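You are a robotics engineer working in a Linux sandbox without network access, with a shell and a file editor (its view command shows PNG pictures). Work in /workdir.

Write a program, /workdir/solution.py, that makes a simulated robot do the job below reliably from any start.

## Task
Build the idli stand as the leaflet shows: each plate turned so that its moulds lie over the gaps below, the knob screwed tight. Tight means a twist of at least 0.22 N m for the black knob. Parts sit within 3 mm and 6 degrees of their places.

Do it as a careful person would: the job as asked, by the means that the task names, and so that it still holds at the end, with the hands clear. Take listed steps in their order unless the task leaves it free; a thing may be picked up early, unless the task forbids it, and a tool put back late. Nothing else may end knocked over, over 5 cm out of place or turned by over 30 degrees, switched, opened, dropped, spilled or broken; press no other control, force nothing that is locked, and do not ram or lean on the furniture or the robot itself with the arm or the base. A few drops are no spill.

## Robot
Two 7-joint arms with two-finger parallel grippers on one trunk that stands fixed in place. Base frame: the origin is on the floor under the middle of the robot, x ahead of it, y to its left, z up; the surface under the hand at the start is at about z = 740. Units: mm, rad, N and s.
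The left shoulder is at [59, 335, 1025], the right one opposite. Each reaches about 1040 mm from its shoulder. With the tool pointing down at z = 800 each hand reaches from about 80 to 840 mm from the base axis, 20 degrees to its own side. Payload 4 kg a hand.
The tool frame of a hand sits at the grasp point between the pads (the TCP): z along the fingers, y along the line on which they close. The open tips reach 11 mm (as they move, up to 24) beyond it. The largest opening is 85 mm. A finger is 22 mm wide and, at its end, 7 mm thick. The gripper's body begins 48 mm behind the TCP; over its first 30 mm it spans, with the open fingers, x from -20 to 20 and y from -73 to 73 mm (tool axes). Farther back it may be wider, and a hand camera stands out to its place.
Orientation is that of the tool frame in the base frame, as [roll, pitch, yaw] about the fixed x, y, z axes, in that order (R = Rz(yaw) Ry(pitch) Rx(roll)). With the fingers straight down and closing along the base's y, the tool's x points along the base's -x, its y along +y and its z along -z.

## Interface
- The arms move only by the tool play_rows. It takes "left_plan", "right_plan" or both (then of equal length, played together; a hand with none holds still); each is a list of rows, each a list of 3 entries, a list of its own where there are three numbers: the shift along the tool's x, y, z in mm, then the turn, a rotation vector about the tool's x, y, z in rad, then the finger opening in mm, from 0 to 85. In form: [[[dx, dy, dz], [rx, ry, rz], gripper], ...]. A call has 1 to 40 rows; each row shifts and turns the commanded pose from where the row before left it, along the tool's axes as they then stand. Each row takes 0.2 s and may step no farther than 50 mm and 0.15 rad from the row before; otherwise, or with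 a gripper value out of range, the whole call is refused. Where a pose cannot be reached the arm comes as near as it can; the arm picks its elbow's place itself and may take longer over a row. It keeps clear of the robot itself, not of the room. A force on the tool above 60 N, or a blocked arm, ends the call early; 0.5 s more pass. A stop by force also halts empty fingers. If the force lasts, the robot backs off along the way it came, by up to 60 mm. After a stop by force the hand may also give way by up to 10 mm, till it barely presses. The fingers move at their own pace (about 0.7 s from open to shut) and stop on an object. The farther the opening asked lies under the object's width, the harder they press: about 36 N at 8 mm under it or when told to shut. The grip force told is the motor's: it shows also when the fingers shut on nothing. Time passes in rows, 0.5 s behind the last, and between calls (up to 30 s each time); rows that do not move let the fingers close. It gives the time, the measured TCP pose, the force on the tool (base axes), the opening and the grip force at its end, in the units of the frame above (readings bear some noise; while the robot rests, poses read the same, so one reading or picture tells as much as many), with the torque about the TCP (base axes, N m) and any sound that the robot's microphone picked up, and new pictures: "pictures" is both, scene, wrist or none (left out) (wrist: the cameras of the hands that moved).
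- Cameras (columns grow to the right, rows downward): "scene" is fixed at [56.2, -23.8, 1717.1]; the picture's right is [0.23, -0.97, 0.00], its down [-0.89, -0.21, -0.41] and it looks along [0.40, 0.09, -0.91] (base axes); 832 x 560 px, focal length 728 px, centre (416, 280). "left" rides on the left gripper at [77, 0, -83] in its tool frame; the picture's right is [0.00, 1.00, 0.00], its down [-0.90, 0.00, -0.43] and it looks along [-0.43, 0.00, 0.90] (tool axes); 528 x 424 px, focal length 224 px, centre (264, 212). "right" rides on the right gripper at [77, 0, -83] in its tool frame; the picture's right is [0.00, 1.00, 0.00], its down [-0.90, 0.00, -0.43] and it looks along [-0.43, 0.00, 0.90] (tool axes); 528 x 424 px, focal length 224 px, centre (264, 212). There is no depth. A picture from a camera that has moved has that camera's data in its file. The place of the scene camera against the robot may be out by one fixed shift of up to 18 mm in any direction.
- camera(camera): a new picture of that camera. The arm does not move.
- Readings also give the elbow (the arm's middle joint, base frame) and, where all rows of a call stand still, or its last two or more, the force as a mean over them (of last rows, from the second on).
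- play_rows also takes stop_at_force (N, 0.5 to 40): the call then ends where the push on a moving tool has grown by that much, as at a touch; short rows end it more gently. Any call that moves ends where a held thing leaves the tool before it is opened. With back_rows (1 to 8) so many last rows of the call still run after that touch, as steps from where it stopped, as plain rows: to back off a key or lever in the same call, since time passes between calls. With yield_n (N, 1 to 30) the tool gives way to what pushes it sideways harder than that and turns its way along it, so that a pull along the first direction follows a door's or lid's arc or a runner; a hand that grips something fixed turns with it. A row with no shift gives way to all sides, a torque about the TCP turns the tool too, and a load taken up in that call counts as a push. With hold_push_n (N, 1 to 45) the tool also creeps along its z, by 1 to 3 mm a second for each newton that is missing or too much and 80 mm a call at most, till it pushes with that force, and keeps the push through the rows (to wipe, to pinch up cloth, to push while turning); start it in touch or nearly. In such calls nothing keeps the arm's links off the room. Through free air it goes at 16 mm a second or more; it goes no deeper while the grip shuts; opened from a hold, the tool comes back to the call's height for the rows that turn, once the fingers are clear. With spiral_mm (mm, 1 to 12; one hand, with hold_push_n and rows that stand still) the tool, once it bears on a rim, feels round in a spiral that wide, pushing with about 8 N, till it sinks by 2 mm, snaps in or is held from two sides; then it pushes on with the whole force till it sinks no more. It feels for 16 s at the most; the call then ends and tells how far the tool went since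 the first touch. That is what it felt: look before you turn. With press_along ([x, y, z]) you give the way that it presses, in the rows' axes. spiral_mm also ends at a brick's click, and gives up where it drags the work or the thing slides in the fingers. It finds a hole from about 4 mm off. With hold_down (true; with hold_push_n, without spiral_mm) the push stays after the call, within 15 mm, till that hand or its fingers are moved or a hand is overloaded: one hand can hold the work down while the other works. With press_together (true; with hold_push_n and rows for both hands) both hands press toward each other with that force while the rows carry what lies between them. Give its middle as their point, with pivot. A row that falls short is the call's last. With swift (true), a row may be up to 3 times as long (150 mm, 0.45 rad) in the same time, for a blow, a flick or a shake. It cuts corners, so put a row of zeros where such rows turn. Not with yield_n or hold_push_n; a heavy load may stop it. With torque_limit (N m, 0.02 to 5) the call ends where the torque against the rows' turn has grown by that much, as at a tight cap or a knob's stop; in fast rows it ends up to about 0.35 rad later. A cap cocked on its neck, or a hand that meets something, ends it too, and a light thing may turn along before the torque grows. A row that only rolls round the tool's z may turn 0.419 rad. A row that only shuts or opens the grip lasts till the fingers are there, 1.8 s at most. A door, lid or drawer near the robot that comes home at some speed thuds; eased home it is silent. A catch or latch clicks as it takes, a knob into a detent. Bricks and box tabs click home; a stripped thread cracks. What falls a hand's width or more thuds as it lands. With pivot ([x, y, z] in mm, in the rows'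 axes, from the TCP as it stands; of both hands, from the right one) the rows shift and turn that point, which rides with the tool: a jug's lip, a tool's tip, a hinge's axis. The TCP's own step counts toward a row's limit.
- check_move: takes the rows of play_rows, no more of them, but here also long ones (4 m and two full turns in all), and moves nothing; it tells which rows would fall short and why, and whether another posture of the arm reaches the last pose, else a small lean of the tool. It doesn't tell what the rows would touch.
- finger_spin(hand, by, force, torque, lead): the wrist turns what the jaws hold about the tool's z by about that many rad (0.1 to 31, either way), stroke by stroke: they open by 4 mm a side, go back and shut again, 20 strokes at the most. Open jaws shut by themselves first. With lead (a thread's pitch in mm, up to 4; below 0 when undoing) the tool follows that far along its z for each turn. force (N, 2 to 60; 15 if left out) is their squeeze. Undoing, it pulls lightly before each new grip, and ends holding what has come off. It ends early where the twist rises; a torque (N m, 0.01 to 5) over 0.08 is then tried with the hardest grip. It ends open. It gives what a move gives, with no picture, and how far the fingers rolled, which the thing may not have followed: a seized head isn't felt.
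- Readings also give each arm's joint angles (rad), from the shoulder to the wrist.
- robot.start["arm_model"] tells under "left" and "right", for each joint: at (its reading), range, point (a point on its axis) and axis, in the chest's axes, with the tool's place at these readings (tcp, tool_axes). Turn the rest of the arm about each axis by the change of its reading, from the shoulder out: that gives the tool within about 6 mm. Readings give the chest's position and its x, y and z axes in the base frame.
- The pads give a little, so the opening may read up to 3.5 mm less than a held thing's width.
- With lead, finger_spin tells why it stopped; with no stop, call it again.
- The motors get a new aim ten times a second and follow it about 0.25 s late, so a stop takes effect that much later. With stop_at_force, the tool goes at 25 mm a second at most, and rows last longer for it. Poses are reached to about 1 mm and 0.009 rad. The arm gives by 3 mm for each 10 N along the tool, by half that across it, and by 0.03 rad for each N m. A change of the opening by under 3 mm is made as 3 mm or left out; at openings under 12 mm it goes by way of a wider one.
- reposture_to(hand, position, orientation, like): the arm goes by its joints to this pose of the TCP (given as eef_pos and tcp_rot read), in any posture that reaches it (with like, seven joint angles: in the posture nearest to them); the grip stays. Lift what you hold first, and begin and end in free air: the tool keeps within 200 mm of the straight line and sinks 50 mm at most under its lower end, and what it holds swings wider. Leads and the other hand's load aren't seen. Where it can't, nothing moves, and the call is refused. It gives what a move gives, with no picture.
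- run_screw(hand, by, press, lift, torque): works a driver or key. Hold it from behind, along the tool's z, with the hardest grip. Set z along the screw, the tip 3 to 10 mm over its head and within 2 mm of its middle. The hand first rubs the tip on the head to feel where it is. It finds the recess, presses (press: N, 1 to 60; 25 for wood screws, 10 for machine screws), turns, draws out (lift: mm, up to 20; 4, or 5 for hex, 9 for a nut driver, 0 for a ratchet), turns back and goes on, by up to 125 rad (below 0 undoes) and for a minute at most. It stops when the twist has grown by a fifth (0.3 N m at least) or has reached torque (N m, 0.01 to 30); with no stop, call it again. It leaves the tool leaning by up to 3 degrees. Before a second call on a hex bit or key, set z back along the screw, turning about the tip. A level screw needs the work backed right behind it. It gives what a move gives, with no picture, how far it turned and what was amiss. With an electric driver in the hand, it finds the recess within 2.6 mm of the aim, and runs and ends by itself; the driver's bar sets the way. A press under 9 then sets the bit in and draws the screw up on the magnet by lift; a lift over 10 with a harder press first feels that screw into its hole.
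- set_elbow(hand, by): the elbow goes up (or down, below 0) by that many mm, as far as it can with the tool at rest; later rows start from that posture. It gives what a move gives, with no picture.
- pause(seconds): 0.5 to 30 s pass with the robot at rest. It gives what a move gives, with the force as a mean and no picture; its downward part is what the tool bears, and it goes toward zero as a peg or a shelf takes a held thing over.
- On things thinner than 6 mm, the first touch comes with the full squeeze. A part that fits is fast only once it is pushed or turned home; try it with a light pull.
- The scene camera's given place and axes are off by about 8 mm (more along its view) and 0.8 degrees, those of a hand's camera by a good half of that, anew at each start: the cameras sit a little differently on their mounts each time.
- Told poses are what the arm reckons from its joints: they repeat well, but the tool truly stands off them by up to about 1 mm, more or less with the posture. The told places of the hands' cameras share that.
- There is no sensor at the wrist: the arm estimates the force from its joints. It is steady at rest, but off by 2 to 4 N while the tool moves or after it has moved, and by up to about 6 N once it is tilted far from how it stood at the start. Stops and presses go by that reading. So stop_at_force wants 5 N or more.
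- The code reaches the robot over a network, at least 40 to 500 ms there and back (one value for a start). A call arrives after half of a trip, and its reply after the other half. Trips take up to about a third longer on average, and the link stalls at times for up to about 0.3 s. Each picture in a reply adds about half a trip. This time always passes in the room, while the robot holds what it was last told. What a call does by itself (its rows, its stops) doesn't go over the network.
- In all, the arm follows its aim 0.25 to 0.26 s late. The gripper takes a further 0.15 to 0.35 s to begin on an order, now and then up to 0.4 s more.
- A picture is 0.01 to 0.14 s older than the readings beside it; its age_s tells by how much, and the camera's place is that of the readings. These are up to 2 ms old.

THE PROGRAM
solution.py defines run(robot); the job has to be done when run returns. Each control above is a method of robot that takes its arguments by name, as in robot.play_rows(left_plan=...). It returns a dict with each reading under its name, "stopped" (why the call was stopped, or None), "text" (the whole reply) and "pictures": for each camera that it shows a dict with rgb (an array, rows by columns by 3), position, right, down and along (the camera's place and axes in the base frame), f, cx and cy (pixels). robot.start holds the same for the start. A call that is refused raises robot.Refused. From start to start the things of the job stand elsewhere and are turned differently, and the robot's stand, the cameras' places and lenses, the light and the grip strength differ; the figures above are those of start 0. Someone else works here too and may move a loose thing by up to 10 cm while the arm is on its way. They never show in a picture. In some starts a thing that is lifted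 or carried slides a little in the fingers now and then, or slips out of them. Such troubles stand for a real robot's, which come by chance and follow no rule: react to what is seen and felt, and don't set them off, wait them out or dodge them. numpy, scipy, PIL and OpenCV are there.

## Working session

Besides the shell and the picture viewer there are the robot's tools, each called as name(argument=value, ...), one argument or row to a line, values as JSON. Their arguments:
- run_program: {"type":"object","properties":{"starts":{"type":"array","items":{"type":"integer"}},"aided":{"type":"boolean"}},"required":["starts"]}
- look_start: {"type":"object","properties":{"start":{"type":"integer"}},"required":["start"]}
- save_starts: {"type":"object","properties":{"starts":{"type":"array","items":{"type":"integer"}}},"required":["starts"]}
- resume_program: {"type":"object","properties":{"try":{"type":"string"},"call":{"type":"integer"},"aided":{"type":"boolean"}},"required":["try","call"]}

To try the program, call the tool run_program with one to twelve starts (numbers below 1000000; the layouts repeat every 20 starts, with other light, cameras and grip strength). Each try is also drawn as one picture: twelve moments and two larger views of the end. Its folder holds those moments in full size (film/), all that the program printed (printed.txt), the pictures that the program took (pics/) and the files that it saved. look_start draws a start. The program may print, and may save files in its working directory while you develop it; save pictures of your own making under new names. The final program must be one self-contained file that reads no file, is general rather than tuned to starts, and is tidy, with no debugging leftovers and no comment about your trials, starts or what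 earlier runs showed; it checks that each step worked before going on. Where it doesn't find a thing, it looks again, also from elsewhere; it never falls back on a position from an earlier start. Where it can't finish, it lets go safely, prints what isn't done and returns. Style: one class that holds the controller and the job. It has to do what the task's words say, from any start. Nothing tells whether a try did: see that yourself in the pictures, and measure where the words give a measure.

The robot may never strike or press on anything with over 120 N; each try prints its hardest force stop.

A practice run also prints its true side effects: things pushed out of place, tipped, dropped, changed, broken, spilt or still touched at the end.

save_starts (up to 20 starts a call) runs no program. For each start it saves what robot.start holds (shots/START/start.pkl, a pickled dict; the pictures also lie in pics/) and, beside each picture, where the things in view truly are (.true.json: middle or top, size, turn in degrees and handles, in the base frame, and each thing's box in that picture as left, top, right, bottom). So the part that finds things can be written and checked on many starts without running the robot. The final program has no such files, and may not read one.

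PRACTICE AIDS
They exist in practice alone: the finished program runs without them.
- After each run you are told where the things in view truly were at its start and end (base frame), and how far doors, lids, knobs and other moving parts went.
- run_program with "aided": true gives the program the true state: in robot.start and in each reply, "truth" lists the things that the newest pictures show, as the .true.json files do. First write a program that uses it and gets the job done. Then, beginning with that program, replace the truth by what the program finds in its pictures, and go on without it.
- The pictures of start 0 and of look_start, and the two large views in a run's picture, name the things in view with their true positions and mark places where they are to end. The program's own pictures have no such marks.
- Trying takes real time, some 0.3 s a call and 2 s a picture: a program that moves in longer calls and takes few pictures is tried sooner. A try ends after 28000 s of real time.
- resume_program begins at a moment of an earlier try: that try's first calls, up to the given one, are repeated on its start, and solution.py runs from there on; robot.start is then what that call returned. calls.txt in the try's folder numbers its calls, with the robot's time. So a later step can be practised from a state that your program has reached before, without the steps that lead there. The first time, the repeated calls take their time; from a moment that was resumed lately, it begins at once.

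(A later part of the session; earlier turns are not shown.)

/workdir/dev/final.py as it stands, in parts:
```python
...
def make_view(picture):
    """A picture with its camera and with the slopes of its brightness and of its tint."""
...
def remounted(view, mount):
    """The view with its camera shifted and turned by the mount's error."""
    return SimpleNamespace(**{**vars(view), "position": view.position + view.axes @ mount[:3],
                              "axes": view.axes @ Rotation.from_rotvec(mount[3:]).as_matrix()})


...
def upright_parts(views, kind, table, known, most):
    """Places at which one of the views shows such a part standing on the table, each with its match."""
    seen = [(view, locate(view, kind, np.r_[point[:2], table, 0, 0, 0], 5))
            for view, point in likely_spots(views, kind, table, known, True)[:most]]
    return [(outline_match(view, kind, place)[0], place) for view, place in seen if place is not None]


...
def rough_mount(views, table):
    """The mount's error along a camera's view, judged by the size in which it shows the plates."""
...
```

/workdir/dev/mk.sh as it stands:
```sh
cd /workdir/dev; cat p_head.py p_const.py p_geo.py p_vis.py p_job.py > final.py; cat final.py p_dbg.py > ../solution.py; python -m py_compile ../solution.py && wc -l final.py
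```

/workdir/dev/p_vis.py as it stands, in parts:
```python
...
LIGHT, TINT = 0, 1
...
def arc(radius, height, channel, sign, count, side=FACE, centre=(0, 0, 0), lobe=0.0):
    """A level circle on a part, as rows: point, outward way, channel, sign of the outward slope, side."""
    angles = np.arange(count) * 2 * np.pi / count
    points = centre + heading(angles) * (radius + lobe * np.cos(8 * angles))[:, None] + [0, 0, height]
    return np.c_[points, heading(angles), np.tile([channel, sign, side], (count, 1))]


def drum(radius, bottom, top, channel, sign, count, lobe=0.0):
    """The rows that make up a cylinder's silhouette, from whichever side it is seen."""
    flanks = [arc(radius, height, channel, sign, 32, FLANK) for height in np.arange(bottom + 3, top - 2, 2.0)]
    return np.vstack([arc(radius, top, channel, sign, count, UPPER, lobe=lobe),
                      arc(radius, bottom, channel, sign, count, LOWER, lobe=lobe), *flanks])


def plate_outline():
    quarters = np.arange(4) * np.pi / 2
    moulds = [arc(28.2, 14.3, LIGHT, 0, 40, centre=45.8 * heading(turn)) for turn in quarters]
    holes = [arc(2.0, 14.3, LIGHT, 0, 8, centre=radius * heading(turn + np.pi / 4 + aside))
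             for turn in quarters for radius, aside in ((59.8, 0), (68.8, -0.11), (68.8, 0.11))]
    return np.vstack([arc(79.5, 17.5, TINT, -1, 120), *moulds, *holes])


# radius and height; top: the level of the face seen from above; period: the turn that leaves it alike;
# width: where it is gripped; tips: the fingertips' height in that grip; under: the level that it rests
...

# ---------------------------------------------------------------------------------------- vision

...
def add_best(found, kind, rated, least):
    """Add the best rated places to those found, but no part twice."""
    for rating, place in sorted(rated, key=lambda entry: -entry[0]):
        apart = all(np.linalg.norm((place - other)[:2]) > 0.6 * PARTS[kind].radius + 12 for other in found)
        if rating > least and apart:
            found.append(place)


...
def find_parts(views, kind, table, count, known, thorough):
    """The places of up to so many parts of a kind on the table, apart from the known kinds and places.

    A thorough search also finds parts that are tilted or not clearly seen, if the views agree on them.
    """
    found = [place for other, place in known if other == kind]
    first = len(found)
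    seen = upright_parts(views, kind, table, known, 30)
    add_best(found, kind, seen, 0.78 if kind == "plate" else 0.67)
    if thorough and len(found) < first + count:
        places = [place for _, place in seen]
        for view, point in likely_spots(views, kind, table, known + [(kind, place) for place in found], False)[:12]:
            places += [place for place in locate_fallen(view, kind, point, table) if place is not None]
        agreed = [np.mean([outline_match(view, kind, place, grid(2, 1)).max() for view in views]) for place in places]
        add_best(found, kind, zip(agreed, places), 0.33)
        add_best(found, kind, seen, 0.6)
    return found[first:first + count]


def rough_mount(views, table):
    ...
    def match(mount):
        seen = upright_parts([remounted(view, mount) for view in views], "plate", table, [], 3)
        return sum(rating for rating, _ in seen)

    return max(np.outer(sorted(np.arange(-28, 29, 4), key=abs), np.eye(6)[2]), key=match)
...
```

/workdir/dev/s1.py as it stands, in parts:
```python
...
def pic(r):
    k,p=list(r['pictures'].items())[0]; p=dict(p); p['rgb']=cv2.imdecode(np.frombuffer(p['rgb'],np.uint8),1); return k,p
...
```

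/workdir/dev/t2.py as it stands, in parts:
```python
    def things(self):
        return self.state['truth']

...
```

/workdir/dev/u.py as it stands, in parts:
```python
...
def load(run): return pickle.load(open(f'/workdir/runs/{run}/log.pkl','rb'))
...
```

save_starts(
  starts=[1020,1021,1022,1023,1024,1025,1026,1027,1028,1029,1030,1031,1032,1033,1034,1035,1036,1037,1038,1039],
)

```text
shots/1020: start.pkl, pics/000_scene.true.json, pics/000_right.true.json, pics/000_left.true.json
shots/1021: start.pkl, pics/000_scene.true.json, pics/000_right.true.json, pics/000_left.true.json
shots/1022: start.pkl, pics/000_scene.true.json, pics/000_right.true.json, pics/000_left.true.json
shots/1023: start.pkl, pics/000_scene.true.json, pics/000_right.true.json, pics/000_left.true.json
shots/1024: start.pkl, pics/000_scene.true.json, pics/000_right.true.json, pics/000_left.true.json
shots/1025: start.pkl, pics/000_scene.true.json, pics/000_right.true.json, pics/000_left.true.json
shots/1026: start.pkl, pics/000_scene.true.json, pics/000_right.true.json, pics/000_left.true.json
shots/1027: start.pkl, pics/000_scene.true.json, pics/000_right.true.json, pics/000_left.true.json
shots/1028: start.pkl, pics/000_scene.true.json, pics/000_right.true.json, pics/000_left.true.json
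shots/1029: start.pkl, pics/000_scene.true.json, pics/000_right.true.json, pics/000_left.true.json
shots/1030: start.pkl, pics/000_scene.true.json, pics/000_right.true.json, pics/000_left.true.json
shots/1031: start.pkl, pics/000_scene.true.json, pics/000_right.true.json, pics/000_left.true.json
shots/1032: start.pkl, pics/000_scene.true.json, pics/000_right.true.json, pics/000_left.true.json
shots/1033: start.pkl, pics/000_scene.true.json, pics/000_right.true.json, pics/000_left.true.json
shots/1034: start.pkl, pics/000_scene.true.json, pics/000_right.true.json, pics/000_left.true.json
shots/1035: start.pkl, pics/000_scene.true.json, pics/000_right.true.json, pics/000_left.true.json
shots/1036: start.pkl, pics/000_scene.true.json, pics/000_right.true.json, pics/000_left.true.json
shots/1037: start.pkl, pics/000_scene.true.json, pics/000_right.true.json, pics/000_left.true.json
shots/1038: start.pkl, pics/000_scene.true.json, pics/000_right.true.json, pics/000_left.true.json
shots/1039: start.pkl, pics/000_scene.true.json, pics/000_right.true.json, pics/000_left.true.json
```

```bash
cd /workdir/dev && cat > s3.py <<'E'
import sys,time,json; from u import *
import final as F
np.set_printoptions(suppress=True,linewidth=200,precision=2)
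for s in sys.argv[1:]:
    S=pickle.load(open(f'/workdir/shots/{s}/start.pkl','rb')); line=s
    for h in F.HANDS:
        v=F.make_view(S['pictures'][h]); t0=time.time()
        m=F.rough_mount([v],740.); dt=time.time()-t0; v=F.remounted(v,m)
        T=json.load(open(f'/workdir/shots/{s}/pics/000_{h}.true.json')); T=T if isinstance(T,list) else T['things']
        line+=f' | {h[0]} d={m[2]:3.0f} br={np.median(v.rgb[:240]):.0f}'
        for kind,name in (('plate','idli plate'),('foot','stand foot'),('sleeve','sleeve'),('washer','washer'),('knob','black knob')):
            C=np.array([t['centre'][:2] for t in T if name in t['name']]).reshape(-1,2)
            seen=F.upright_parts([v],kind,740.,[],30)
            good=[round(m,2) for m,p in seen if len(C) and np.linalg.norm(C-p[:2],axis=1).min()<15]
            line+=f' {kind[0]}'+','.join('%.0f'%(100*g) for g in good)
    print(line,'%.0fs'%dt,flush=True)
E
(python s3.py $(seq 1000 1019) > s3a.txt &  python s3.py 19 $(seq 0 18) > s3b.txt; wait); cat s3a.txt s3b.txt
```

```text
1000 | l d= -4 br=121 p89 f91 s87,85,85 w99 k70 | r d=-12 br=108 p83 f90 s82,80,80 w98 k91 3s
1001 | l d=  0 br=134 p96,78,85 f94 s90,85,82 w97 k95 | r d=  8 br=116 p85 f90 s80,71 w98 k 3s
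1002 | l d=  8 br=114 p96 f93 s86,86,84,75 w99 k96 | r d=  4 br=121 p89 f90 s84 w k 3s
1003 | l d=  4 br=83 p93,77,71 f86 s79,74,79 w99 k76 | r d= -4 br=90 p93,68 f88 s81,82,82,71 w98 k93 4s
1004 | l d=  0 br=91 p87 f88 s82,80,79 w k | r d=  0 br=98 p82 f84 s69 w k 3s
1005 | l d=  0 br=129 p90 f92 s86,84 w99 k | r d=  4 br=146 p87 f91 s86,86 w98 k 3s
1006 | l d=  4 br=95 p85 f84 s82,77 w k | r d= -4 br=99 p92,76 f81 s80,81,82 w98 k93 4s
1007 | l d=  4 br=100 p87,94 f89 s85,84,78 w96 k | r d=  4 br=93 p85 f87 s82,73 w97 k 3s
1008 | l d= -4 br=107 p94 f90 s85,84,84 w94 k92 | r d= -4 br=123 p97 f89 s87,89,88 w98 k93 3s
1009 | l d=  0 br=111 p97,75,80 f91 s85,80,80,69 w99 k93 | r d=  4 br=146 p87,96 f90 s82 w97 k95 4s
1010 | l d=  8 br=120 p90 f90 s83,75 w k72 | r d=  8 br=101 p93 f90 s85,83,83 w98 k 3s
1011 | l d=  8 br=98 p92 f s85,81,81,85 w97 k95 | r d=  8 br=123 p94 f s86,86,86,81 w97 k92 3s
1012 | l d=  4 br=98 p88 f86 s93,80,82,82 w99 k92 | r d=  0 br=114 p91 f s w k 3s
1013 | l d=  0 br=107 p83 f85 s80 w93 k76 | r d= -4 br=93 p82,79 f87 s86 w98 k 4s
1014 | l d= -8 br=118 p91 f89 s84,80 w k73 | r d=  0 br=104 p87 f89 s85,78 w k 3s
1015 | l d=  8 br=103 p84 f89 s80,82 w k | r d= 12 br=101 p95 f88 s84,84,84 w97 k 3s
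1016 | l d=  0 br=104 p f85 s78 w k | r d=  4 br=94 p80 f87 s82,72 w k 3s
1017 | l d=  4 br=114 p96,84 f83 s86,83,80,86 w99 k76 | r d=  8 br=101 p83 f s86,81,81,78 w98 k81 3s
1018 | l d= 12 br=96 p94,86 f s84,70,70 w96 k94 | r d= 16 br=95 p95 f88 s82,79,78 w92 k91 3s
1019 | l d=  4 br=106 p90 f90 s83,84,83,80 w k91 | r d= -8 br=113 p87 f90 s84,76,79 w k77 3s
19 | l d=  8 br=95 p81 f88 s81,81,72,74 w k86 | r d= 20 br=98 p94,80,82 f90 s90,83,74,73 w99 k92 5s
0 | l d=  0 br=90 p85 f86 s86,82,82 w98 k74 | r d=  0 br=101 p86 f85 s81,83,80 w98 k94 3s
1 | l d=  0 br=102 p85 f88 s77,71 w97 k | r d=  4 br=114 p82 f86 s76,70 w98 k 3s
2 | l d=  4 br=104 p81,95 f89 s85,82 w99 k95 | r d=  0 br=106 p f63 s83,81 w k73 2s
3 | l d=  4 br=98 p87 f88 s79 w k | r d= 12 br=112 p96 f89 s82,82,83,79 w97 k94 3s
4 | l d= 12 br=112 p94,82,72 f91 s95,84,91,75 w98 k93 | r d=  8 br=117 p87 f91 s84,75 w k 3s
5 | l d=  4 br=136 p87 f92 s84,80 w99 k | r d= -4 br=136 p90 f92 s88,87 w98 k 3s
6 | l d=-24 br=122 p64,43 f77 s87 w k | r d= -4 br=119 p81,97 f90 s84,86,86 w99 k94 4s
7 | l d=  0 br=108 p81 f88 s81,70 w86 k | r d=  0 br=97 p85 f86 s82,76 w95 k 3s
8 | l d= -4 br=113 p95 f90 s82,77,84 w91 k88 | r d=  0 br=114 p96 f90 s83,83,83 w97 k92 3s
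9 | l d= -4 br=92 p82 f87 s74 w98 k72 | r d=  4 br=91 p84,94 f87 s75,81 w97 k94 4s
10 | l d=  4 br=118 p91 f76 s82 w k75 | r d= -4 br=128 p96,86 f92 s86,85,86,73 w98 k94 4s
11 | l d=  0 br=100 p94 f s84,85,83,78 w99 k94 | r d=  0 br=97 p85 f s88,90,86,82 w95 k96 3s
12 | l d= -4 br=96 p90,82 f87 s87,78 w k | r d=  0 br=97 p87 f74 s81 w k 3s
13 | l d= -4 br=114 p87 f91 s81,77 w93 k71 | r d= -4 br=108 p85 f89 s79 w97 k91 3s
14 | l d=  4 br=98 p88 f87 s79,77,72 w k74 | r d= -4 br=101 p81 f88 s83,74 w k84 3s
15 | l d= -4 br=105 p93 f90 s93,82,81,78 w98 k | r d= -4 br=108 p95 f87 s82,83,85 w98 k 3s
16 | l d=  4 br=102 p93 f88 s84,74 w98 k | r d=  0 br=110 p f66 s83,73 w k 2s
17 | l d=  8 br=86 p85 f85 s81,79,79,77 w k88 | r d=  0 br=100 p68,64,93 f86 s84,80,71,66 w98 k 5s
18 | l d=  4 br=101 p93 f86 s82,73 w98 k88 | r d=  0 br=109 p93,76 f86 s84,83,76 w86 k94 4s
```

```bash
cd /workdir/dev && python - <<'E'
v=open('p_vis.py').read()
v=v.replace("        return sum(rating for rating, _ in seen)\n","        return max([0.7] + [rating for rating, _ in seen])\n")
open('p_vis.py','w').write(v)
E
sh mk.sh; cat > s4.py <<'E'
import sys,time,json; from u import *
import final as F
np.set_printoptions(suppress=True,linewidth=200,precision=2)
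for s in sys.argv[1:]:
    S=pickle.load(open(f'/workdir/shots/{s}/start.pkl','rb')); T=[]
    for h in ('left','right','scene'):
        t=json.load(open(f'/workdir/shots/{s}/pics/000_{h}.true.json')); T+=t if isinstance(t,list) else t['things']
    for h in F.HANDS:
        v=F.make_view(S['pictures'][h]); m=F.rough_mount([v],740.); v=F.remounted(v,m); line=f'{s} {h[0]} d={m[2]:.0f}'
        known=[]
        for kind,name in (('foot','stand foot'),('plate','idli plate'),('knob','black knob'),('washer','washer'),('sleeve','sleeve')):
            C=np.array([t['centre'][:2] for t in T if name in t['name']]).reshape(-1,2)
            seen=F.upright_parts([v],kind,740.,known,30)
            known+=[(kind,np.r_[c,740,0,0,0]) for c in C]
            bad=[(round(m,2),p[:2].round().tolist()) for m,p in seen if m>0.5 and not(len(C) and np.linalg.norm(C-p[:2],axis=1).min()<15)]
            if bad: line+=f' FALSE {kind} {bad}'
        print(line,flush=True)
E
(python s4.py $(seq 1000 1029) > s3a.txt &  python s4.py $(seq 0 19) $(seq 1030 1039) > s3b.txt; wait); grep -h FALSE s3a.txt s3b.txt; cat s3a.txt s3b.txt | awk '{print $3}' | sort | uniq -c
```

```text
1175 final.py
1000 l d=-4 FALSE knob [(np.float64(0.7), [462.0, 486.0])]
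1001 l d=-4 FALSE sleeve [(np.float64(0.53), [469.0, 496.0])]
1002 l d=8 FALSE sleeve [(np.float64(0.55), [524.0, 446.0]), (np.float64(0.54), [524.0, 446.0])]
1004 l d=0 FALSE knob [(np.float64(0.59), [469.0, 485.0])]
1008 l d=-4 FALSE sleeve [(np.float64(0.55), [561.0, 488.0]), (np.float64(0.55), [562.0, 487.0])]
1009 l d=0 FALSE sleeve [(np.float64(0.51), [474.0, 494.0])]
1011 l d=8 FALSE sleeve [(np.float64(0.59), [574.0, 494.0]), (np.float64(0.59), [574.0, 494.0])]
1014 l d=-8 FALSE knob [(np.float64(0.62), [517.0, 532.0])]
1016 l d=0 FALSE knob [(np.float64(0.61), [512.0, 543.0])]
1017 l d=4 FALSE sleeve [(np.float64(0.55), [512.0, 386.0]), (np.float64(0.54), [514.0, 385.0])]
1018 l d=8 FALSE sleeve [(np.float64(0.52), [569.0, 542.0]), (np.float64(0.53), [569.0, 542.0])]
1023 l d=-4 FALSE sleeve [(np.float64(0.52), [517.0, 598.0])]
0 l d=0 FALSE knob [(np.float64(0.63), [465.0, 491.0])]
8 l d=-4 FALSE sleeve [(np.float64(0.53), [578.0, 492.0]), (np.float64(0.53), [578.0, 492.0])]
10 l d=4 FALSE knob [(np.float64(0.59), [469.0, 588.0])]
11 l d=0 FALSE sleeve [(np.float64(0.51), [576.0, 496.0]), (np.float64(0.52), [571.0, 491.0])]
15 l d=-4 FALSE sleeve [(np.float64(0.63), [517.0, 447.0]), (np.float64(0.63), [517.0, 447.0])]
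1031 l d=4 FALSE sleeve [(np.float64(0.54), [565.0, 487.0]), (np.float64(0.53), [565.0, 487.0])]
1035 l d=12 FALSE sleeve [(np.float64(0.54), [514.0, 441.0]), (np.float64(0.54), [513.0, 441.0])]
1037 l d=-4 FALSE sleeve [(np.float64(0.57), [513.0, 388.0]), (np.float64(0.57), [513.0, 388.0])]
      2 d=-12
     23 d=-4
      5 d=-8
     33 d=0
      4 d=12
      1 d=16
      1 d=20
     31 d=4
     20 d=8
```

```bash
cd /workdir/dev && sed -i 's/        add_best(found, kind, seen, 0.6)$/        add_best(found, kind, seen, 0.67)/' p_vis.py && sh mk.sh && cat > s5.py <<'E'
from s1 import *
for run in sys.argv[1:]:
    L=load(run); V=[]; T=[]
    for i,(n,k,r,fr) in enumerate(L):
        if n=='camera' and 'survey' in fr and len(V)<4:
            h,p=pic(r); V.append((h,F.make_view(p))); T+=r.get('truth') or []
    M={h:F.rough_mount([v for g,v in V if g==h],740.) for h in F.HANDS}
    V=[F.remounted(v,M[h]) for h,v in V]; line=run+' d %d %d'%(M['left'][2],M['right'][2]); known=[]
    for kind,name in (('foot','stand foot'),('plate','idli plate'),('knob','black knob'),('washer','washer'),('sleeve','sleeve')):
        C=np.unique(np.array([t['centre'][:2] for t in T if name in t['name']]).reshape(-1,2),axis=0)
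        seen=F.upright_parts(V,kind,740.,known,30); known+=[(kind,np.r_[c,740,0,0,0]) for c in C]
        best=[max([m for m,p in seen if np.linalg.norm(c-p[:2])<15],default=0) for c in C]
        bad=[m for m,p in seen if np.linalg.norm(C-p[:2],axis=1).min()>=15]
        line+=f' | {kind[0]} '+','.join('%.0f'%(100*b) for b in best)+(' F%.0f'%(100*max(bad)) if bad else '')
    print(line,flush=True)
E
(python s5.py 010_start0 011_start{1,2,3,4,5} 012_start{6,7,8,9} > s3a.txt &  python s5.py 012_start{10,11,12,13,14,15,16,17} 015_start{18,19} > s3b.txt; wait); cat s3a.txt s3b.txt
```

```text
1175 final.py
010_start0 d 0 0 | f 87 | p 92,93,90,90 | k 95 | w 98 | s 87,85,88,87 F57
011_start1 d 0 4 | f 89 | p 94,86,87,89 | k 94 | w 98 | s 85,86,87,80 F55
011_start2 d 4 4 | f 88 | p 86,87,84,85 | k 94 F48 | w 99 | s 90,85,87,83 F51
011_start3 d 4 12 | f 92 | p 92,90,87,89 | k 94 F51 | w 99 | s 91,85,81,82 F46
011_start4 d 8 8 | f 93 | p 95,92,94,92 | k 94 | w 99 | s 85,90,85,79 F55
011_start5 d 4 -4 | f 92 | p 96,92,93,92 | k 96 | w 99 | s 87,85,83,86 F54
012_start6 d -12 -4 | f 93 | p 95,94,94,92 | k 95 | w 99 | s 88,89,91,87
012_start7 d 0 0 | f 90 | p 86,89,92,89 | k 93 | w 99 | s 86,87,82,84 F56
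012_start8 d -4 0 | f 91 | p 85,95,79,85 | k 94 | w 99 | s 86,82,89,78 F54
012_start9 d 0 4 | f 88 | p 92,88,89,90 | k 95 | w 99 | s 88,85,86,77 F51
012_start10 d 4 -4 | f 92 | p 94,94,90,93 | k 96 | w 100 | s 92,88,91,89 F46
012_start11 d 0 0 | f 86 | p 86,93,81,77 | k 94 | w 99 | s 86,82,85,92 F45
012_start12 d -4 0 | f 87 | p 89,93,89,91 | k 95 | w 99 | s 90,87,84,85 F52
012_start13 d -4 -4 | f 90 | p 94,91,91,89 | k 95 F57 | w 98 | s 83,84,88,89 F52
012_start14 d 4 -4 | f 91 | p 93,90,92,88 | k 95 | w 99 | s 96,87,83,78 F56
012_start15 d -4 -4 | f 90 | p 87,82,83,84 | k 95 | w 99 | s 89,85,83,87 F65
012_start16 d 0 8 | f 85 | p 89,90,84,84 | k 94 | w 99 | s 94,88,84,78 F51
012_start17 d 8 4 | f 88 | p 80,91,72,88 | k 93 | w 98 | s 86,93,93,82 F53
015_start18 d 4 0 | f 87 | p 77,88,77,80 | k 94 | w 98 | s 85,88,79,75 F48
015_start19 d 8 20 | f 90 | p 91,92,90,90 | k 95 | w 99 | s 88,84,82,80 F53
```

```bash
cd /workdir/dev && python - <<'E'
v=open('p_vis.py').read()
v=v.replace("        add_best(found, kind, seen, 0.67)\n","")
v=v.replace('add_best(found, kind, seen, 0.78 if kind == "plate" else 0.67)','add_best(found, kind, seen, PARTS[kind].match)')
old=v[v.index("# radius and height; top:"):v.index("# ---------------------------------------------------------------------------------------- vision")]
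new='''# top: the level of the face seen from above; period: the turn that leaves it alike; width: where it is
# gripped; tips: the fingertips' height in that grip; under: the level that it rests on when on the rod;
# falls: the ways it may lie after a fall, as its tilt and its underside's height; match: how well its
# outline must fit a picture to tell it from other things.
PARTS = {
    "foot": SimpleNamespace(radius=60, height=12, top=5, period=0, falls=(), match=0.67,
                            outline=arc(60, 5, TINT, -1, 120)),
    "plate": SimpleNamespace(radius=80, height=24.6, top=17, period=np.pi / 2, width=22, tips=14, under=12.4,
                             falls=((0.08, 4), (0.18, 9), (0.3, 15), (0.43, 22), (0.57, 32), (0.72, 42), (0.88, 53)),
                             match=0.75, outline=plate_outline()),
    "sleeve": SimpleNamespace(radius=9, height=22, top=22, period=0, width=18, tips=4, under=0,
                              falls=((np.pi / 2, 9),), match=0.7,
                              outline=np.vstack([arc(4.7, 22, LIGHT, 1, 48), drum(9, 0, 22, LIGHT, 0, 32),
                                                 drum(9, 0, 22, TINT, -1, 32)])),
    "washer": SimpleNamespace(radius=13, height=5, top=4, period=0, width=26, tips=-1.5, under=0, falls=(), match=0.7,
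                              outline=np.vstack([arc(5.2, 5, TINT, 1, 24), drum(13, 0, 5, TINT, -1, 48)])),
    "knob": SimpleNamespace(radius=17, height=31, top=28, period=np.pi / 4, width=34, tips=12, under=0, falls=(),
                            match=0.8, outline=drum(16.2, 17, 30, LIGHT, 1, 64, lobe=0.8)),
}

'''
v=v.replace(old,new)
open('p_vis.py','w').write(v)
E
sh mk.sh; head -12 h1.py; (python f1.py 013_start0 013_start2 013_start4 > s3a.txt 2>&1 & python f1.py 013_start5 013_start6 > s3b.txt 2>&1; wait); cat s3a.txt s3b.txt | cut -c1-200
```

```text
1176 final.py
exec(open('v.py').read().replace("'p_head.py',","'p_head.py','p_const.py',"))
import glob
def mk(d):
    v=make_view(dict(rgb=d['rgb'],position=d['position'],right=d['axes'][:,0],down=d['axes'][:,1],along=d['axes'][:,2],f=d['f'],cx=d['centre'][0]+.5,cy=d['centre'][1]+.5)); return v
H=[(f[5:-4],)+h for f in sorted(glob.glob('hold_*.pkl')) for h in pickle.load(open(f,'rb'))]
if __name__=='__main__':
    ims=[];lab=[]
    for run,i,kind,lean,place,d,T in H:
        if run in('012_start13',) and kind!='plate' or (run=='012_start9' and kind=='sleeve' and lean>.4):
            ims.append(show(mk(d),kind,place,w=60,size=260)); lab.append(f'{run[4:]} {i} {kind} {lean}')
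    sheet(ims[:20],'o.png',cols=5,labels=lab)
013_start0
  plate 2 37s [([409.0, 98.0, 761.0], 12), ([316.0, -232.0, 752.0], 0)]
      0.75 0.92 [ 315. -231.  753.] tilt 0
      0.75 0.61 [409.  98. 753.] tilt 0
      0.33 0.72 [411.  97. 761.] tilt 11
  knob 1 2s [([397.0, -72.0, 755.0], 0)]
      0.8 0.95 [397. -72. 756.] tilt 0
  washer 1 2s [([460.0, -5.0, 799.0], 4)]
  sleeve 1 2s [([268.0, 4.0, 751.0], 0)]
      0.7 0.89 [268.   4. 752.] tilt 0
      0.7 0.53 [469. 493. 752.] tilt 0
013_start2
  plate 4 2s [([383.0, 199.0, 752.0], 0), ([370.0, -251.0, 752.0], 0), ([598.0, 236.0, 752.0], 0), ([581.0, -152.0, 752.0], 0)]
      0.75 0.95 [ 370. -251.  753.] tilt 0
      0.75 0.88 [383. 200. 753.] tilt 0
      0.75 0.87 [598. 237. 753.] tilt 0
      0.75 0.85 [ 580. -152.  753.] tilt 0
  knob 1 2s [([581.0, 40.0, 758.0], 169)]
      0.8 0.91 [578.  45. 756.] tilt 0
  washer 1 2s [([532.0, 24.0, 742.0], 0)]
      0.7 0.99 [532.  24. 743.] tilt 0
  sleeve 3 12s [([198.0, 67.0, 57.0], 0), ([482.0, -82.0, 751.0], 0), ([515.0, -67.0, 748.0], 90)]
      0.7 0.90 [482. -82. 752.] tilt 0
      0.33 0.54 [515. -66. 749.] tilt 96
      0.33 0.52 [516. -65. 749.] tilt 91
      0.33 0.38 [517. 448. 750.] tilt 90
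      0.33 0.37 [574.  39. 752.] tilt 0
      0.33 0.28 [434. 394. 748.] tilt 99
      0.33 0.26 [527. 456. 749.] tilt 94
      0.33 0.25 [525. 457. 750.] tilt 90
      0.33 0.23 [447. 377. 749.] tilt 93
      0.33 0.16 [428. 405. 750.] tilt 90
013_start4
  plate 2 37s [([402.0, 117.0, 793.0], 42), ([530.0, 207.0, 752.0], 0)]
      0.75 0.93 [531. 207. 753.] tilt 0
      0.33 0.48 [404. 117. 794.] tilt 42
      0.33 0.15 [ 482. -443.  795.] tilt 53
  knob 1 3s [([395.0, 2.0, 814.0], 63)]
  washer 1 1s [([325.0, 29.0, 742.0], 0)]
      0.7 0.99 [327.  29. 743.] tilt 0
  sleeve 1 11s [([496.0, -11.0, 786.0], 99)]
      0.7 0.55 [469. 495. 752.] tilt 0
      0.33 0.27 [468. 498. 750.] tilt 91
      0.33 0.24 [505. 401. 749.] tilt 92
      0.33 0.24 [532. 419. 750.] tilt 90
      0.33 0.22 [469. 503. 750.] tilt 90
      0.33 0.22 [475. 508. 750.] tilt 91
      0.33 0.20 [375. 496. 750.] tilt 91
      0.33 0.19 [378. 516. 750.] tilt 90
      0.33 0.19 [385. 446. 749.] tilt 95
      0.33 0.18 [408. 416. 747.] tilt 106
      0.33 0.13 [481. 521. 744.] tilt 123
013_start5
  plate 4 2s [([333.0, 205.0, 752.0], 0), ([357.0, -192.0, 752.0], 0), ([559.0, 120.0, 756.0], 4), ([540.0, -231.0, 752.0], 0)]
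      0.75 0.96 [332. 206. 753.] tilt 0
      0.75 0.93 [ 539. -231.  753.] tilt 0
      0.75 0.91 [ 356. -192.  753.] tilt 0
      0.75 0.87 [559. 121. 753.] tilt 0
  knob 1 2s [([343.0, -10.0, 755.0], 0)]
      0.8 0.96 [343. -11. 756.] tilt 0
  washer 1 2s [([480.0, 33.0, 742.0], 0)]
      0.7 0.99 [480.  33. 743.] tilt 0
  sleeve 3 2s [([251.0, 29.0, 751.0], 0), ([375.0, -89.0, 751.0], 0), ([406.0, -6.0, 751.0], 0)]
      0.7 0.96 [252.  29. 752.] tilt 0
      0.7 0.86 [407.  -6. 752.] tilt 0
      0.7 0.83 [376. -87. 752.] tilt 0
      0.7 0.54 [465. 497. 752.] tilt 0
013_start6
  plate 4 2s [([340.0, 300.0, 752.0], 0), ([339.0, -111.0, 752.0], 0), ([575.0, 276.0, 752.0], 180), ([540.0, -146.0, 752.0], 0)]
      0.75 0.96 [341. 300. 753.] tilt 0
      0.75 0.95 [ 339. -111.  753.] tilt 0
      0.75 0.93 [ 540. -146.  753.] tilt 0
      0.75 0.88 [575. 274. 753.] tilt 0
  knob 1 2s [([373.0, 81.0, 755.0], 0)]
      0.8 0.94 [373.  81. 756.] tilt 0
  washer 1 3s [([419.0, 47.0, 742.0], 0)]
      0.7 0.64 [419.  48. 743.] tilt 0
      0.33 0.56 [419.  48. 743.] tilt 0
  sleeve 3 13s [([406.0, -228.0, 8.0], 90), ([399.0, 75.0, 751.0], 0), ([412.0, 51.0, 756.0], 0)]
      0.7 0.70 [399.  75. 752.] tilt 0
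      0.7 0.66 [411.  53. 752.] tilt 0
      0.33 0.53 [419.  48. 749.] tilt 93
      0.33 0.45 [411.  53. 752.] tilt 0
      0.33 0.21 [386. 543. 748.] tilt 100
      0.33 0.18 [404. 520. 748.] tilt 101
      0.33 0.18 [469. 606. 749.] tilt 92
      0.33 0.18 [473. 610. 750.] tilt 90
      0.33 0.15 [ 521. -425.  752.] tilt 0
      0.33 0.14 [425. 503. 749.] tilt 91
```

```bash
cd /workdir; ls; ls dev; wc -l dev/p_*.py dev/final.py solution.py
```

```text
__pycache__
dev
pics
runs
shots
solution.py
start0
M0.pkl
a.py
a.txt
b.py
b.txt
c1.py
c2.py
c3.py
c4.py
c5.py
c6.py
d1.py
d2.py
e0.npy
f1.py
f2.py
final.py
g1.py
g2.py
g3.py
h1.py
h2.py
h3.py
h4.py
hold_012_start10.pkl
hold_012_start11.pkl
hold_012_start13.pkl
hold_012_start14.pkl
hold_012_start15.pkl
hold_012_start16.pkl
hold_012_start17.pkl
hold_012_start6.pkl
hold_012_start8.pkl
hold_012_start9.pkl
k1.py
k2.py
k3.py
k4.py
kin.py
lg.py
lib0.py
loc_012_start10.pkl
loc_012_start11.pkl
loc_012_start13.pkl
loc_012_start14.pkl
loc_012_start15.pkl
loc_012_start16.pkl
loc_012_start17.pkl
loc_012_start6.pkl
loc_012_start8.pkl
loc_012_start9.pkl
m.py
m0.npy
mk.sh
notes.py
o.png
o1.png
o2.png
old
p_const.py
p_dbg.py
p_geo.py
p_head.py
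p_job.py
p_motion.py
p_vis.py
rp.py
s1.py
s2.py
s3.py
s3a.txt
s3b.txt
s4.py
s5.py
sc0.png
sc1.png
sc2.png
sc3.png
sc4.png
sim.py
sim2.py
sl.py
t1.py
t2.py
t3.py
tr.py
u.py
v.py
x_drop.py
    25 dev/p_const.py
    46 dev/p_dbg.py
   112 dev/p_geo.py
    17 dev/p_head.py
   681 dev/p_job.py
    80 dev/p_motion.py
   341 dev/p_vis.py
  1176 dev/final.py
  1222 solution.py
  3700 total
```

```bash
cd /workdir/dev; sh mk.sh; cat p_head.py p_const.py p_geo.py
```

```text
1176 final.py
"""Build the idli stand: four times a spacer sleeve and a plate, then the washer and the knob.

Lengths are in mm, angles in rad.  A hand pose is [x, y, z, yaw, lean]: the TCP, the turn about the
vertical, and how far the hand leans over to its camera's side.  Parts that go far down the rod are
held with a leaning hand, so that the rod passes beside the palm and nothing has to be let fall.
"""
from contextlib import suppress
from types import SimpleNamespace

import cv2
import numpy as np
from scipy import ndimage
from scipy.optimize import least_squares
from scipy.spatial.transform import Rotation

HANDS = ("left", "right")
SIDE = {"left": 1.0, "right": -1.0}

STEPS = ("sleeve", "plate") * 4 + ("washer", "knob")
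ROD = 167.0  # the rod's tip over the table
STACK = 143.0  # the uppermost plate's rim over the table
PLATE_TURN = np.radians(46)  # from plate to plate; tightening the knob drags each back by a degree or two
THREAD = 6.0  # the turns, and the mm, that the knob runs from where its thread bites to its seat
TIGHT = 0.22  # the least twist of the knob, in N m
FIRM = 0.35  # the twist that is aimed at
READINGS = 6  # twist readings are noisy: so many are averaged
KNOB_STEP = np.pi / 28  # the knob's turn from one twist reading to the next
STROKES = ((0.0, np.pi), (-0.3, np.pi / 2), (-0.5, np.pi / 2))  # the hand's lean and turn at the knob
TRIES = 8
SURVEYS = 25

TRAVEL = 232.0  # the TCP's height over the table on the way from place to place
OPEN_BY = 16.0
PARKED = np.array([360.0, 480.0, 1080.0, 1.2, 0.0])  # this and the yaws below: for the left hand
LEANS = (0.0, 0.35, 0.5, 0.61)
RIGHTING_LEANS = (0.7, -0.87)  # a quarter turn from either is a lean that keeps the hand off the table
GRASP_YAWS = np.arange(-1.0, 2.7, 0.26)
PLACE_YAWS = np.array([0.0, 0.6, 1.2, 1.8])
SURVEY_SPOTS = (((370, 170, 0), (560, 170, 0)), ((470, 320, 0.6), (320, 60, 0), (600, 60, 0)))  # x, y, yaw
CALIBRATION_VIEWS = ((0.7, 0.0, 190), (0.6, -0.15, 110), (1.3, 0.45, 110), (2.0, 0.5, 130), (2.7, 0.05, 100),
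                     (1.6, 0.25, 180))  # yaw, lean, height
PECKS = 18  # places tried round the rod, in a spiral, where a part does not slide on

# ---------------------------------------------------------------------------------- hand and arm

PAD_HALF = 11.0
EASY_POSTURE = np.array([-0.14, 0.52, -0.75, 1.39, 0.35, 1.37, 2.53])


def wrap(angle, period=2 * np.pi):
    return (angle + period / 2) % period - period / 2


def heading(angle):
    return np.stack([np.cos(angle), np.sin(angle), np.zeros_like(angle)], -1)


def tool_axes(yaw, lean):
    """The tool's axes, as columns, for one or many poses."""
    yaw, lean = np.broadcast_arrays(np.asarray(yaw, float), np.asarray(lean, float))
    ahead, up = heading(yaw), np.array([0.0, 0.0, 1.0])
    cos, sin = np.cos(lean)[..., None], np.sin(lean)[..., None]
    return np.stack([-ahead * cos - up * sin, heading(yaw + np.pi / 2), ahead * sin - up * cos], -1)


def tip_reach(opening):
    """How far the fingertips stand beyond the TCP; they swing on links 57 mm long."""
    return np.sqrt(57.0 ** 2 - (opening / 2 - 5.5) ** 2) - 32.5


def pose_for(point, in_hand, yaw, lean):
    """The pose that puts the tool's point in_hand on a point of the room."""
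    return np.r_[point - tool_axes(yaw, lean) @ in_hand, yaw, lean]


def raised(pose, by):
    return pose + np.array([0, 0, by, 0, 0])


def hand_boxes(opening):
    """Boxes round the hand, as lowest and highest corner in the tool frame."""
    tip, inner = tip_reach(opening), opening / 2
    boxes = [[(-20, -45, -104), (20, 45, -48)], [(-38, -40, -140), (38, 40, -104)],
             [(-48, -48, -330), (48, 48, -140)], [(40, -46, -200), (82, 46, -135)],
             [(-55, -20, -120), (-27, 20, -82)], [(60, -16, -118), (99, 16, -79)]]
    for half, outer, back, front in ((PAD_HALF, inner + 13, tip - 40, tip),
                                     (19, inner + 26, tip - 52, tip - 36), (19, 72, -83, tip - 52)):
        boxes += [[(-half, inner, back), (half, outer, front)], [(-half, -outer, back), (half, -inner, front)]]
    return np.array(boxes, float)


def clearance(pose, opening, points):
    """The least distance from the hand to any of the points, up to 30."""
    local = (points - pose[:3]) @ tool_axes(pose[3], pose[4])
    local = local[(np.abs(local - [22, 0, -150]) < [107, 102, 210]).all(1), None]
    boxes = hand_boxes(opening)
    outside = np.maximum(np.maximum(boxes[:, 0] - local, local - boxes[:, 1]), 0)
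    return np.sqrt((outside ** 2).sum(-1).min(initial=900))


def ring(centre, radius, count):
    return np.asarray(centre, float) + radius * heading(np.arange(count) * 2 * np.pi / count)


def column(xy, radius, bottom, top):
    """Points all over the side of an upright cylinder."""
    count = int(np.clip(radius, 8, 64))
    return np.vstack([ring([xy[0], xy[1], z], radius, count) for z in np.arange(top, bottom - 1e-6, -8.0)])


def arm_chain(model, angles):
    """For rows of joint angles: the TCP, the tool's axes, and each joint's place and axis."""
    turn, shift = np.tile(np.eye(3), (len(angles), 1, 1)), np.zeros((len(angles), 3))
    places, axes = [], []
    for point, axis, change in zip(model.point, model.axis, (angles - model.at).T):
        places.append(turn @ point + shift)
        axes.append(turn @ axis)
        cross = np.cross(np.eye(3), axis)
        turn = turn @ (np.eye(3) + np.sin(change)[:, None, None] * cross
                       + (1 - np.cos(change))[:, None, None] * (cross @ cross))
        shift = places[-1] - turn @ point
    return turn @ model.tcp + shift, turn @ model.tool, np.stack(places, 1), np.stack(axes, 1)


def arm_follow(model, angles, paths, other_arm):
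    """Follow many paths of poses as the arm would, with the least joint motion.

    Returns the last joint angles and each path's strain: 0 is easy, 1 or more is not to be tried.
    """
    angles = np.tile(angles, (len(paths), 1))
    strain = np.zeros(len(paths))
    for start, end in zip(paths.swapaxes(0, 1)[:-1], paths.swapaxes(0, 1)[1:]):
        steps = int(np.abs((end - start) / [30, 30, 30, 0.12, 0.08]).max()) + 1
        for share in np.linspace(0, 1, steps + 1)[1:]:
            pose = start + share * (end - start)
            goal = tool_axes(pose[:, 3], pose[:, 4])
            for _ in range(3):
                tcp, tool, places, axes = arm_chain(model, angles)
                miss = np.c_[(pose[:, :3] - tcp) / 300, np.cross(tool, goal, axis=1).sum(2) / 2]
                jac = np.concatenate([np.cross(axes, tcp[:, None] - places) / 300, axes], 2)
                gram = jac.swapaxes(1, 2) @ jac
                angles = angles + (jac @ np.linalg.solve(gram + 1e-4 * np.eye(6), miss[..., None]))[..., 0]
            room = np.minimum(angles - model.range[:, 0], model.range[:, 1] - angles).min(1)
            agility = np.sqrt(np.abs(np.linalg.eigvalsh(gram)[:, 0]))
            apart = np.linalg.norm(arm_points(tcp, places)[:, :, None] - other_arm, axis=-1).min((1, 2))
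            strain = np.max([strain, (0.45 - room) / 0.38, (0.3 - agility) / 0.26, (240 - apart) / 90,
                             (1200 - places[:, 3, 2]) / 180, np.linalg.norm(miss, axis=1) / 0.02], axis=0)
    return angles, strain


def arm_points(tcp, places):
    """Points along the arm from the shoulder to the TCP."""
    joints = np.stack([places[:, 1], places[:, 3], places[:, 5], tcp], 1)
    return np.concatenate([joints[:, :-1] * (1 - s) + joints[:, 1:] * s for s in (0.25, 0.5, 0.75, 1)], 1)
```

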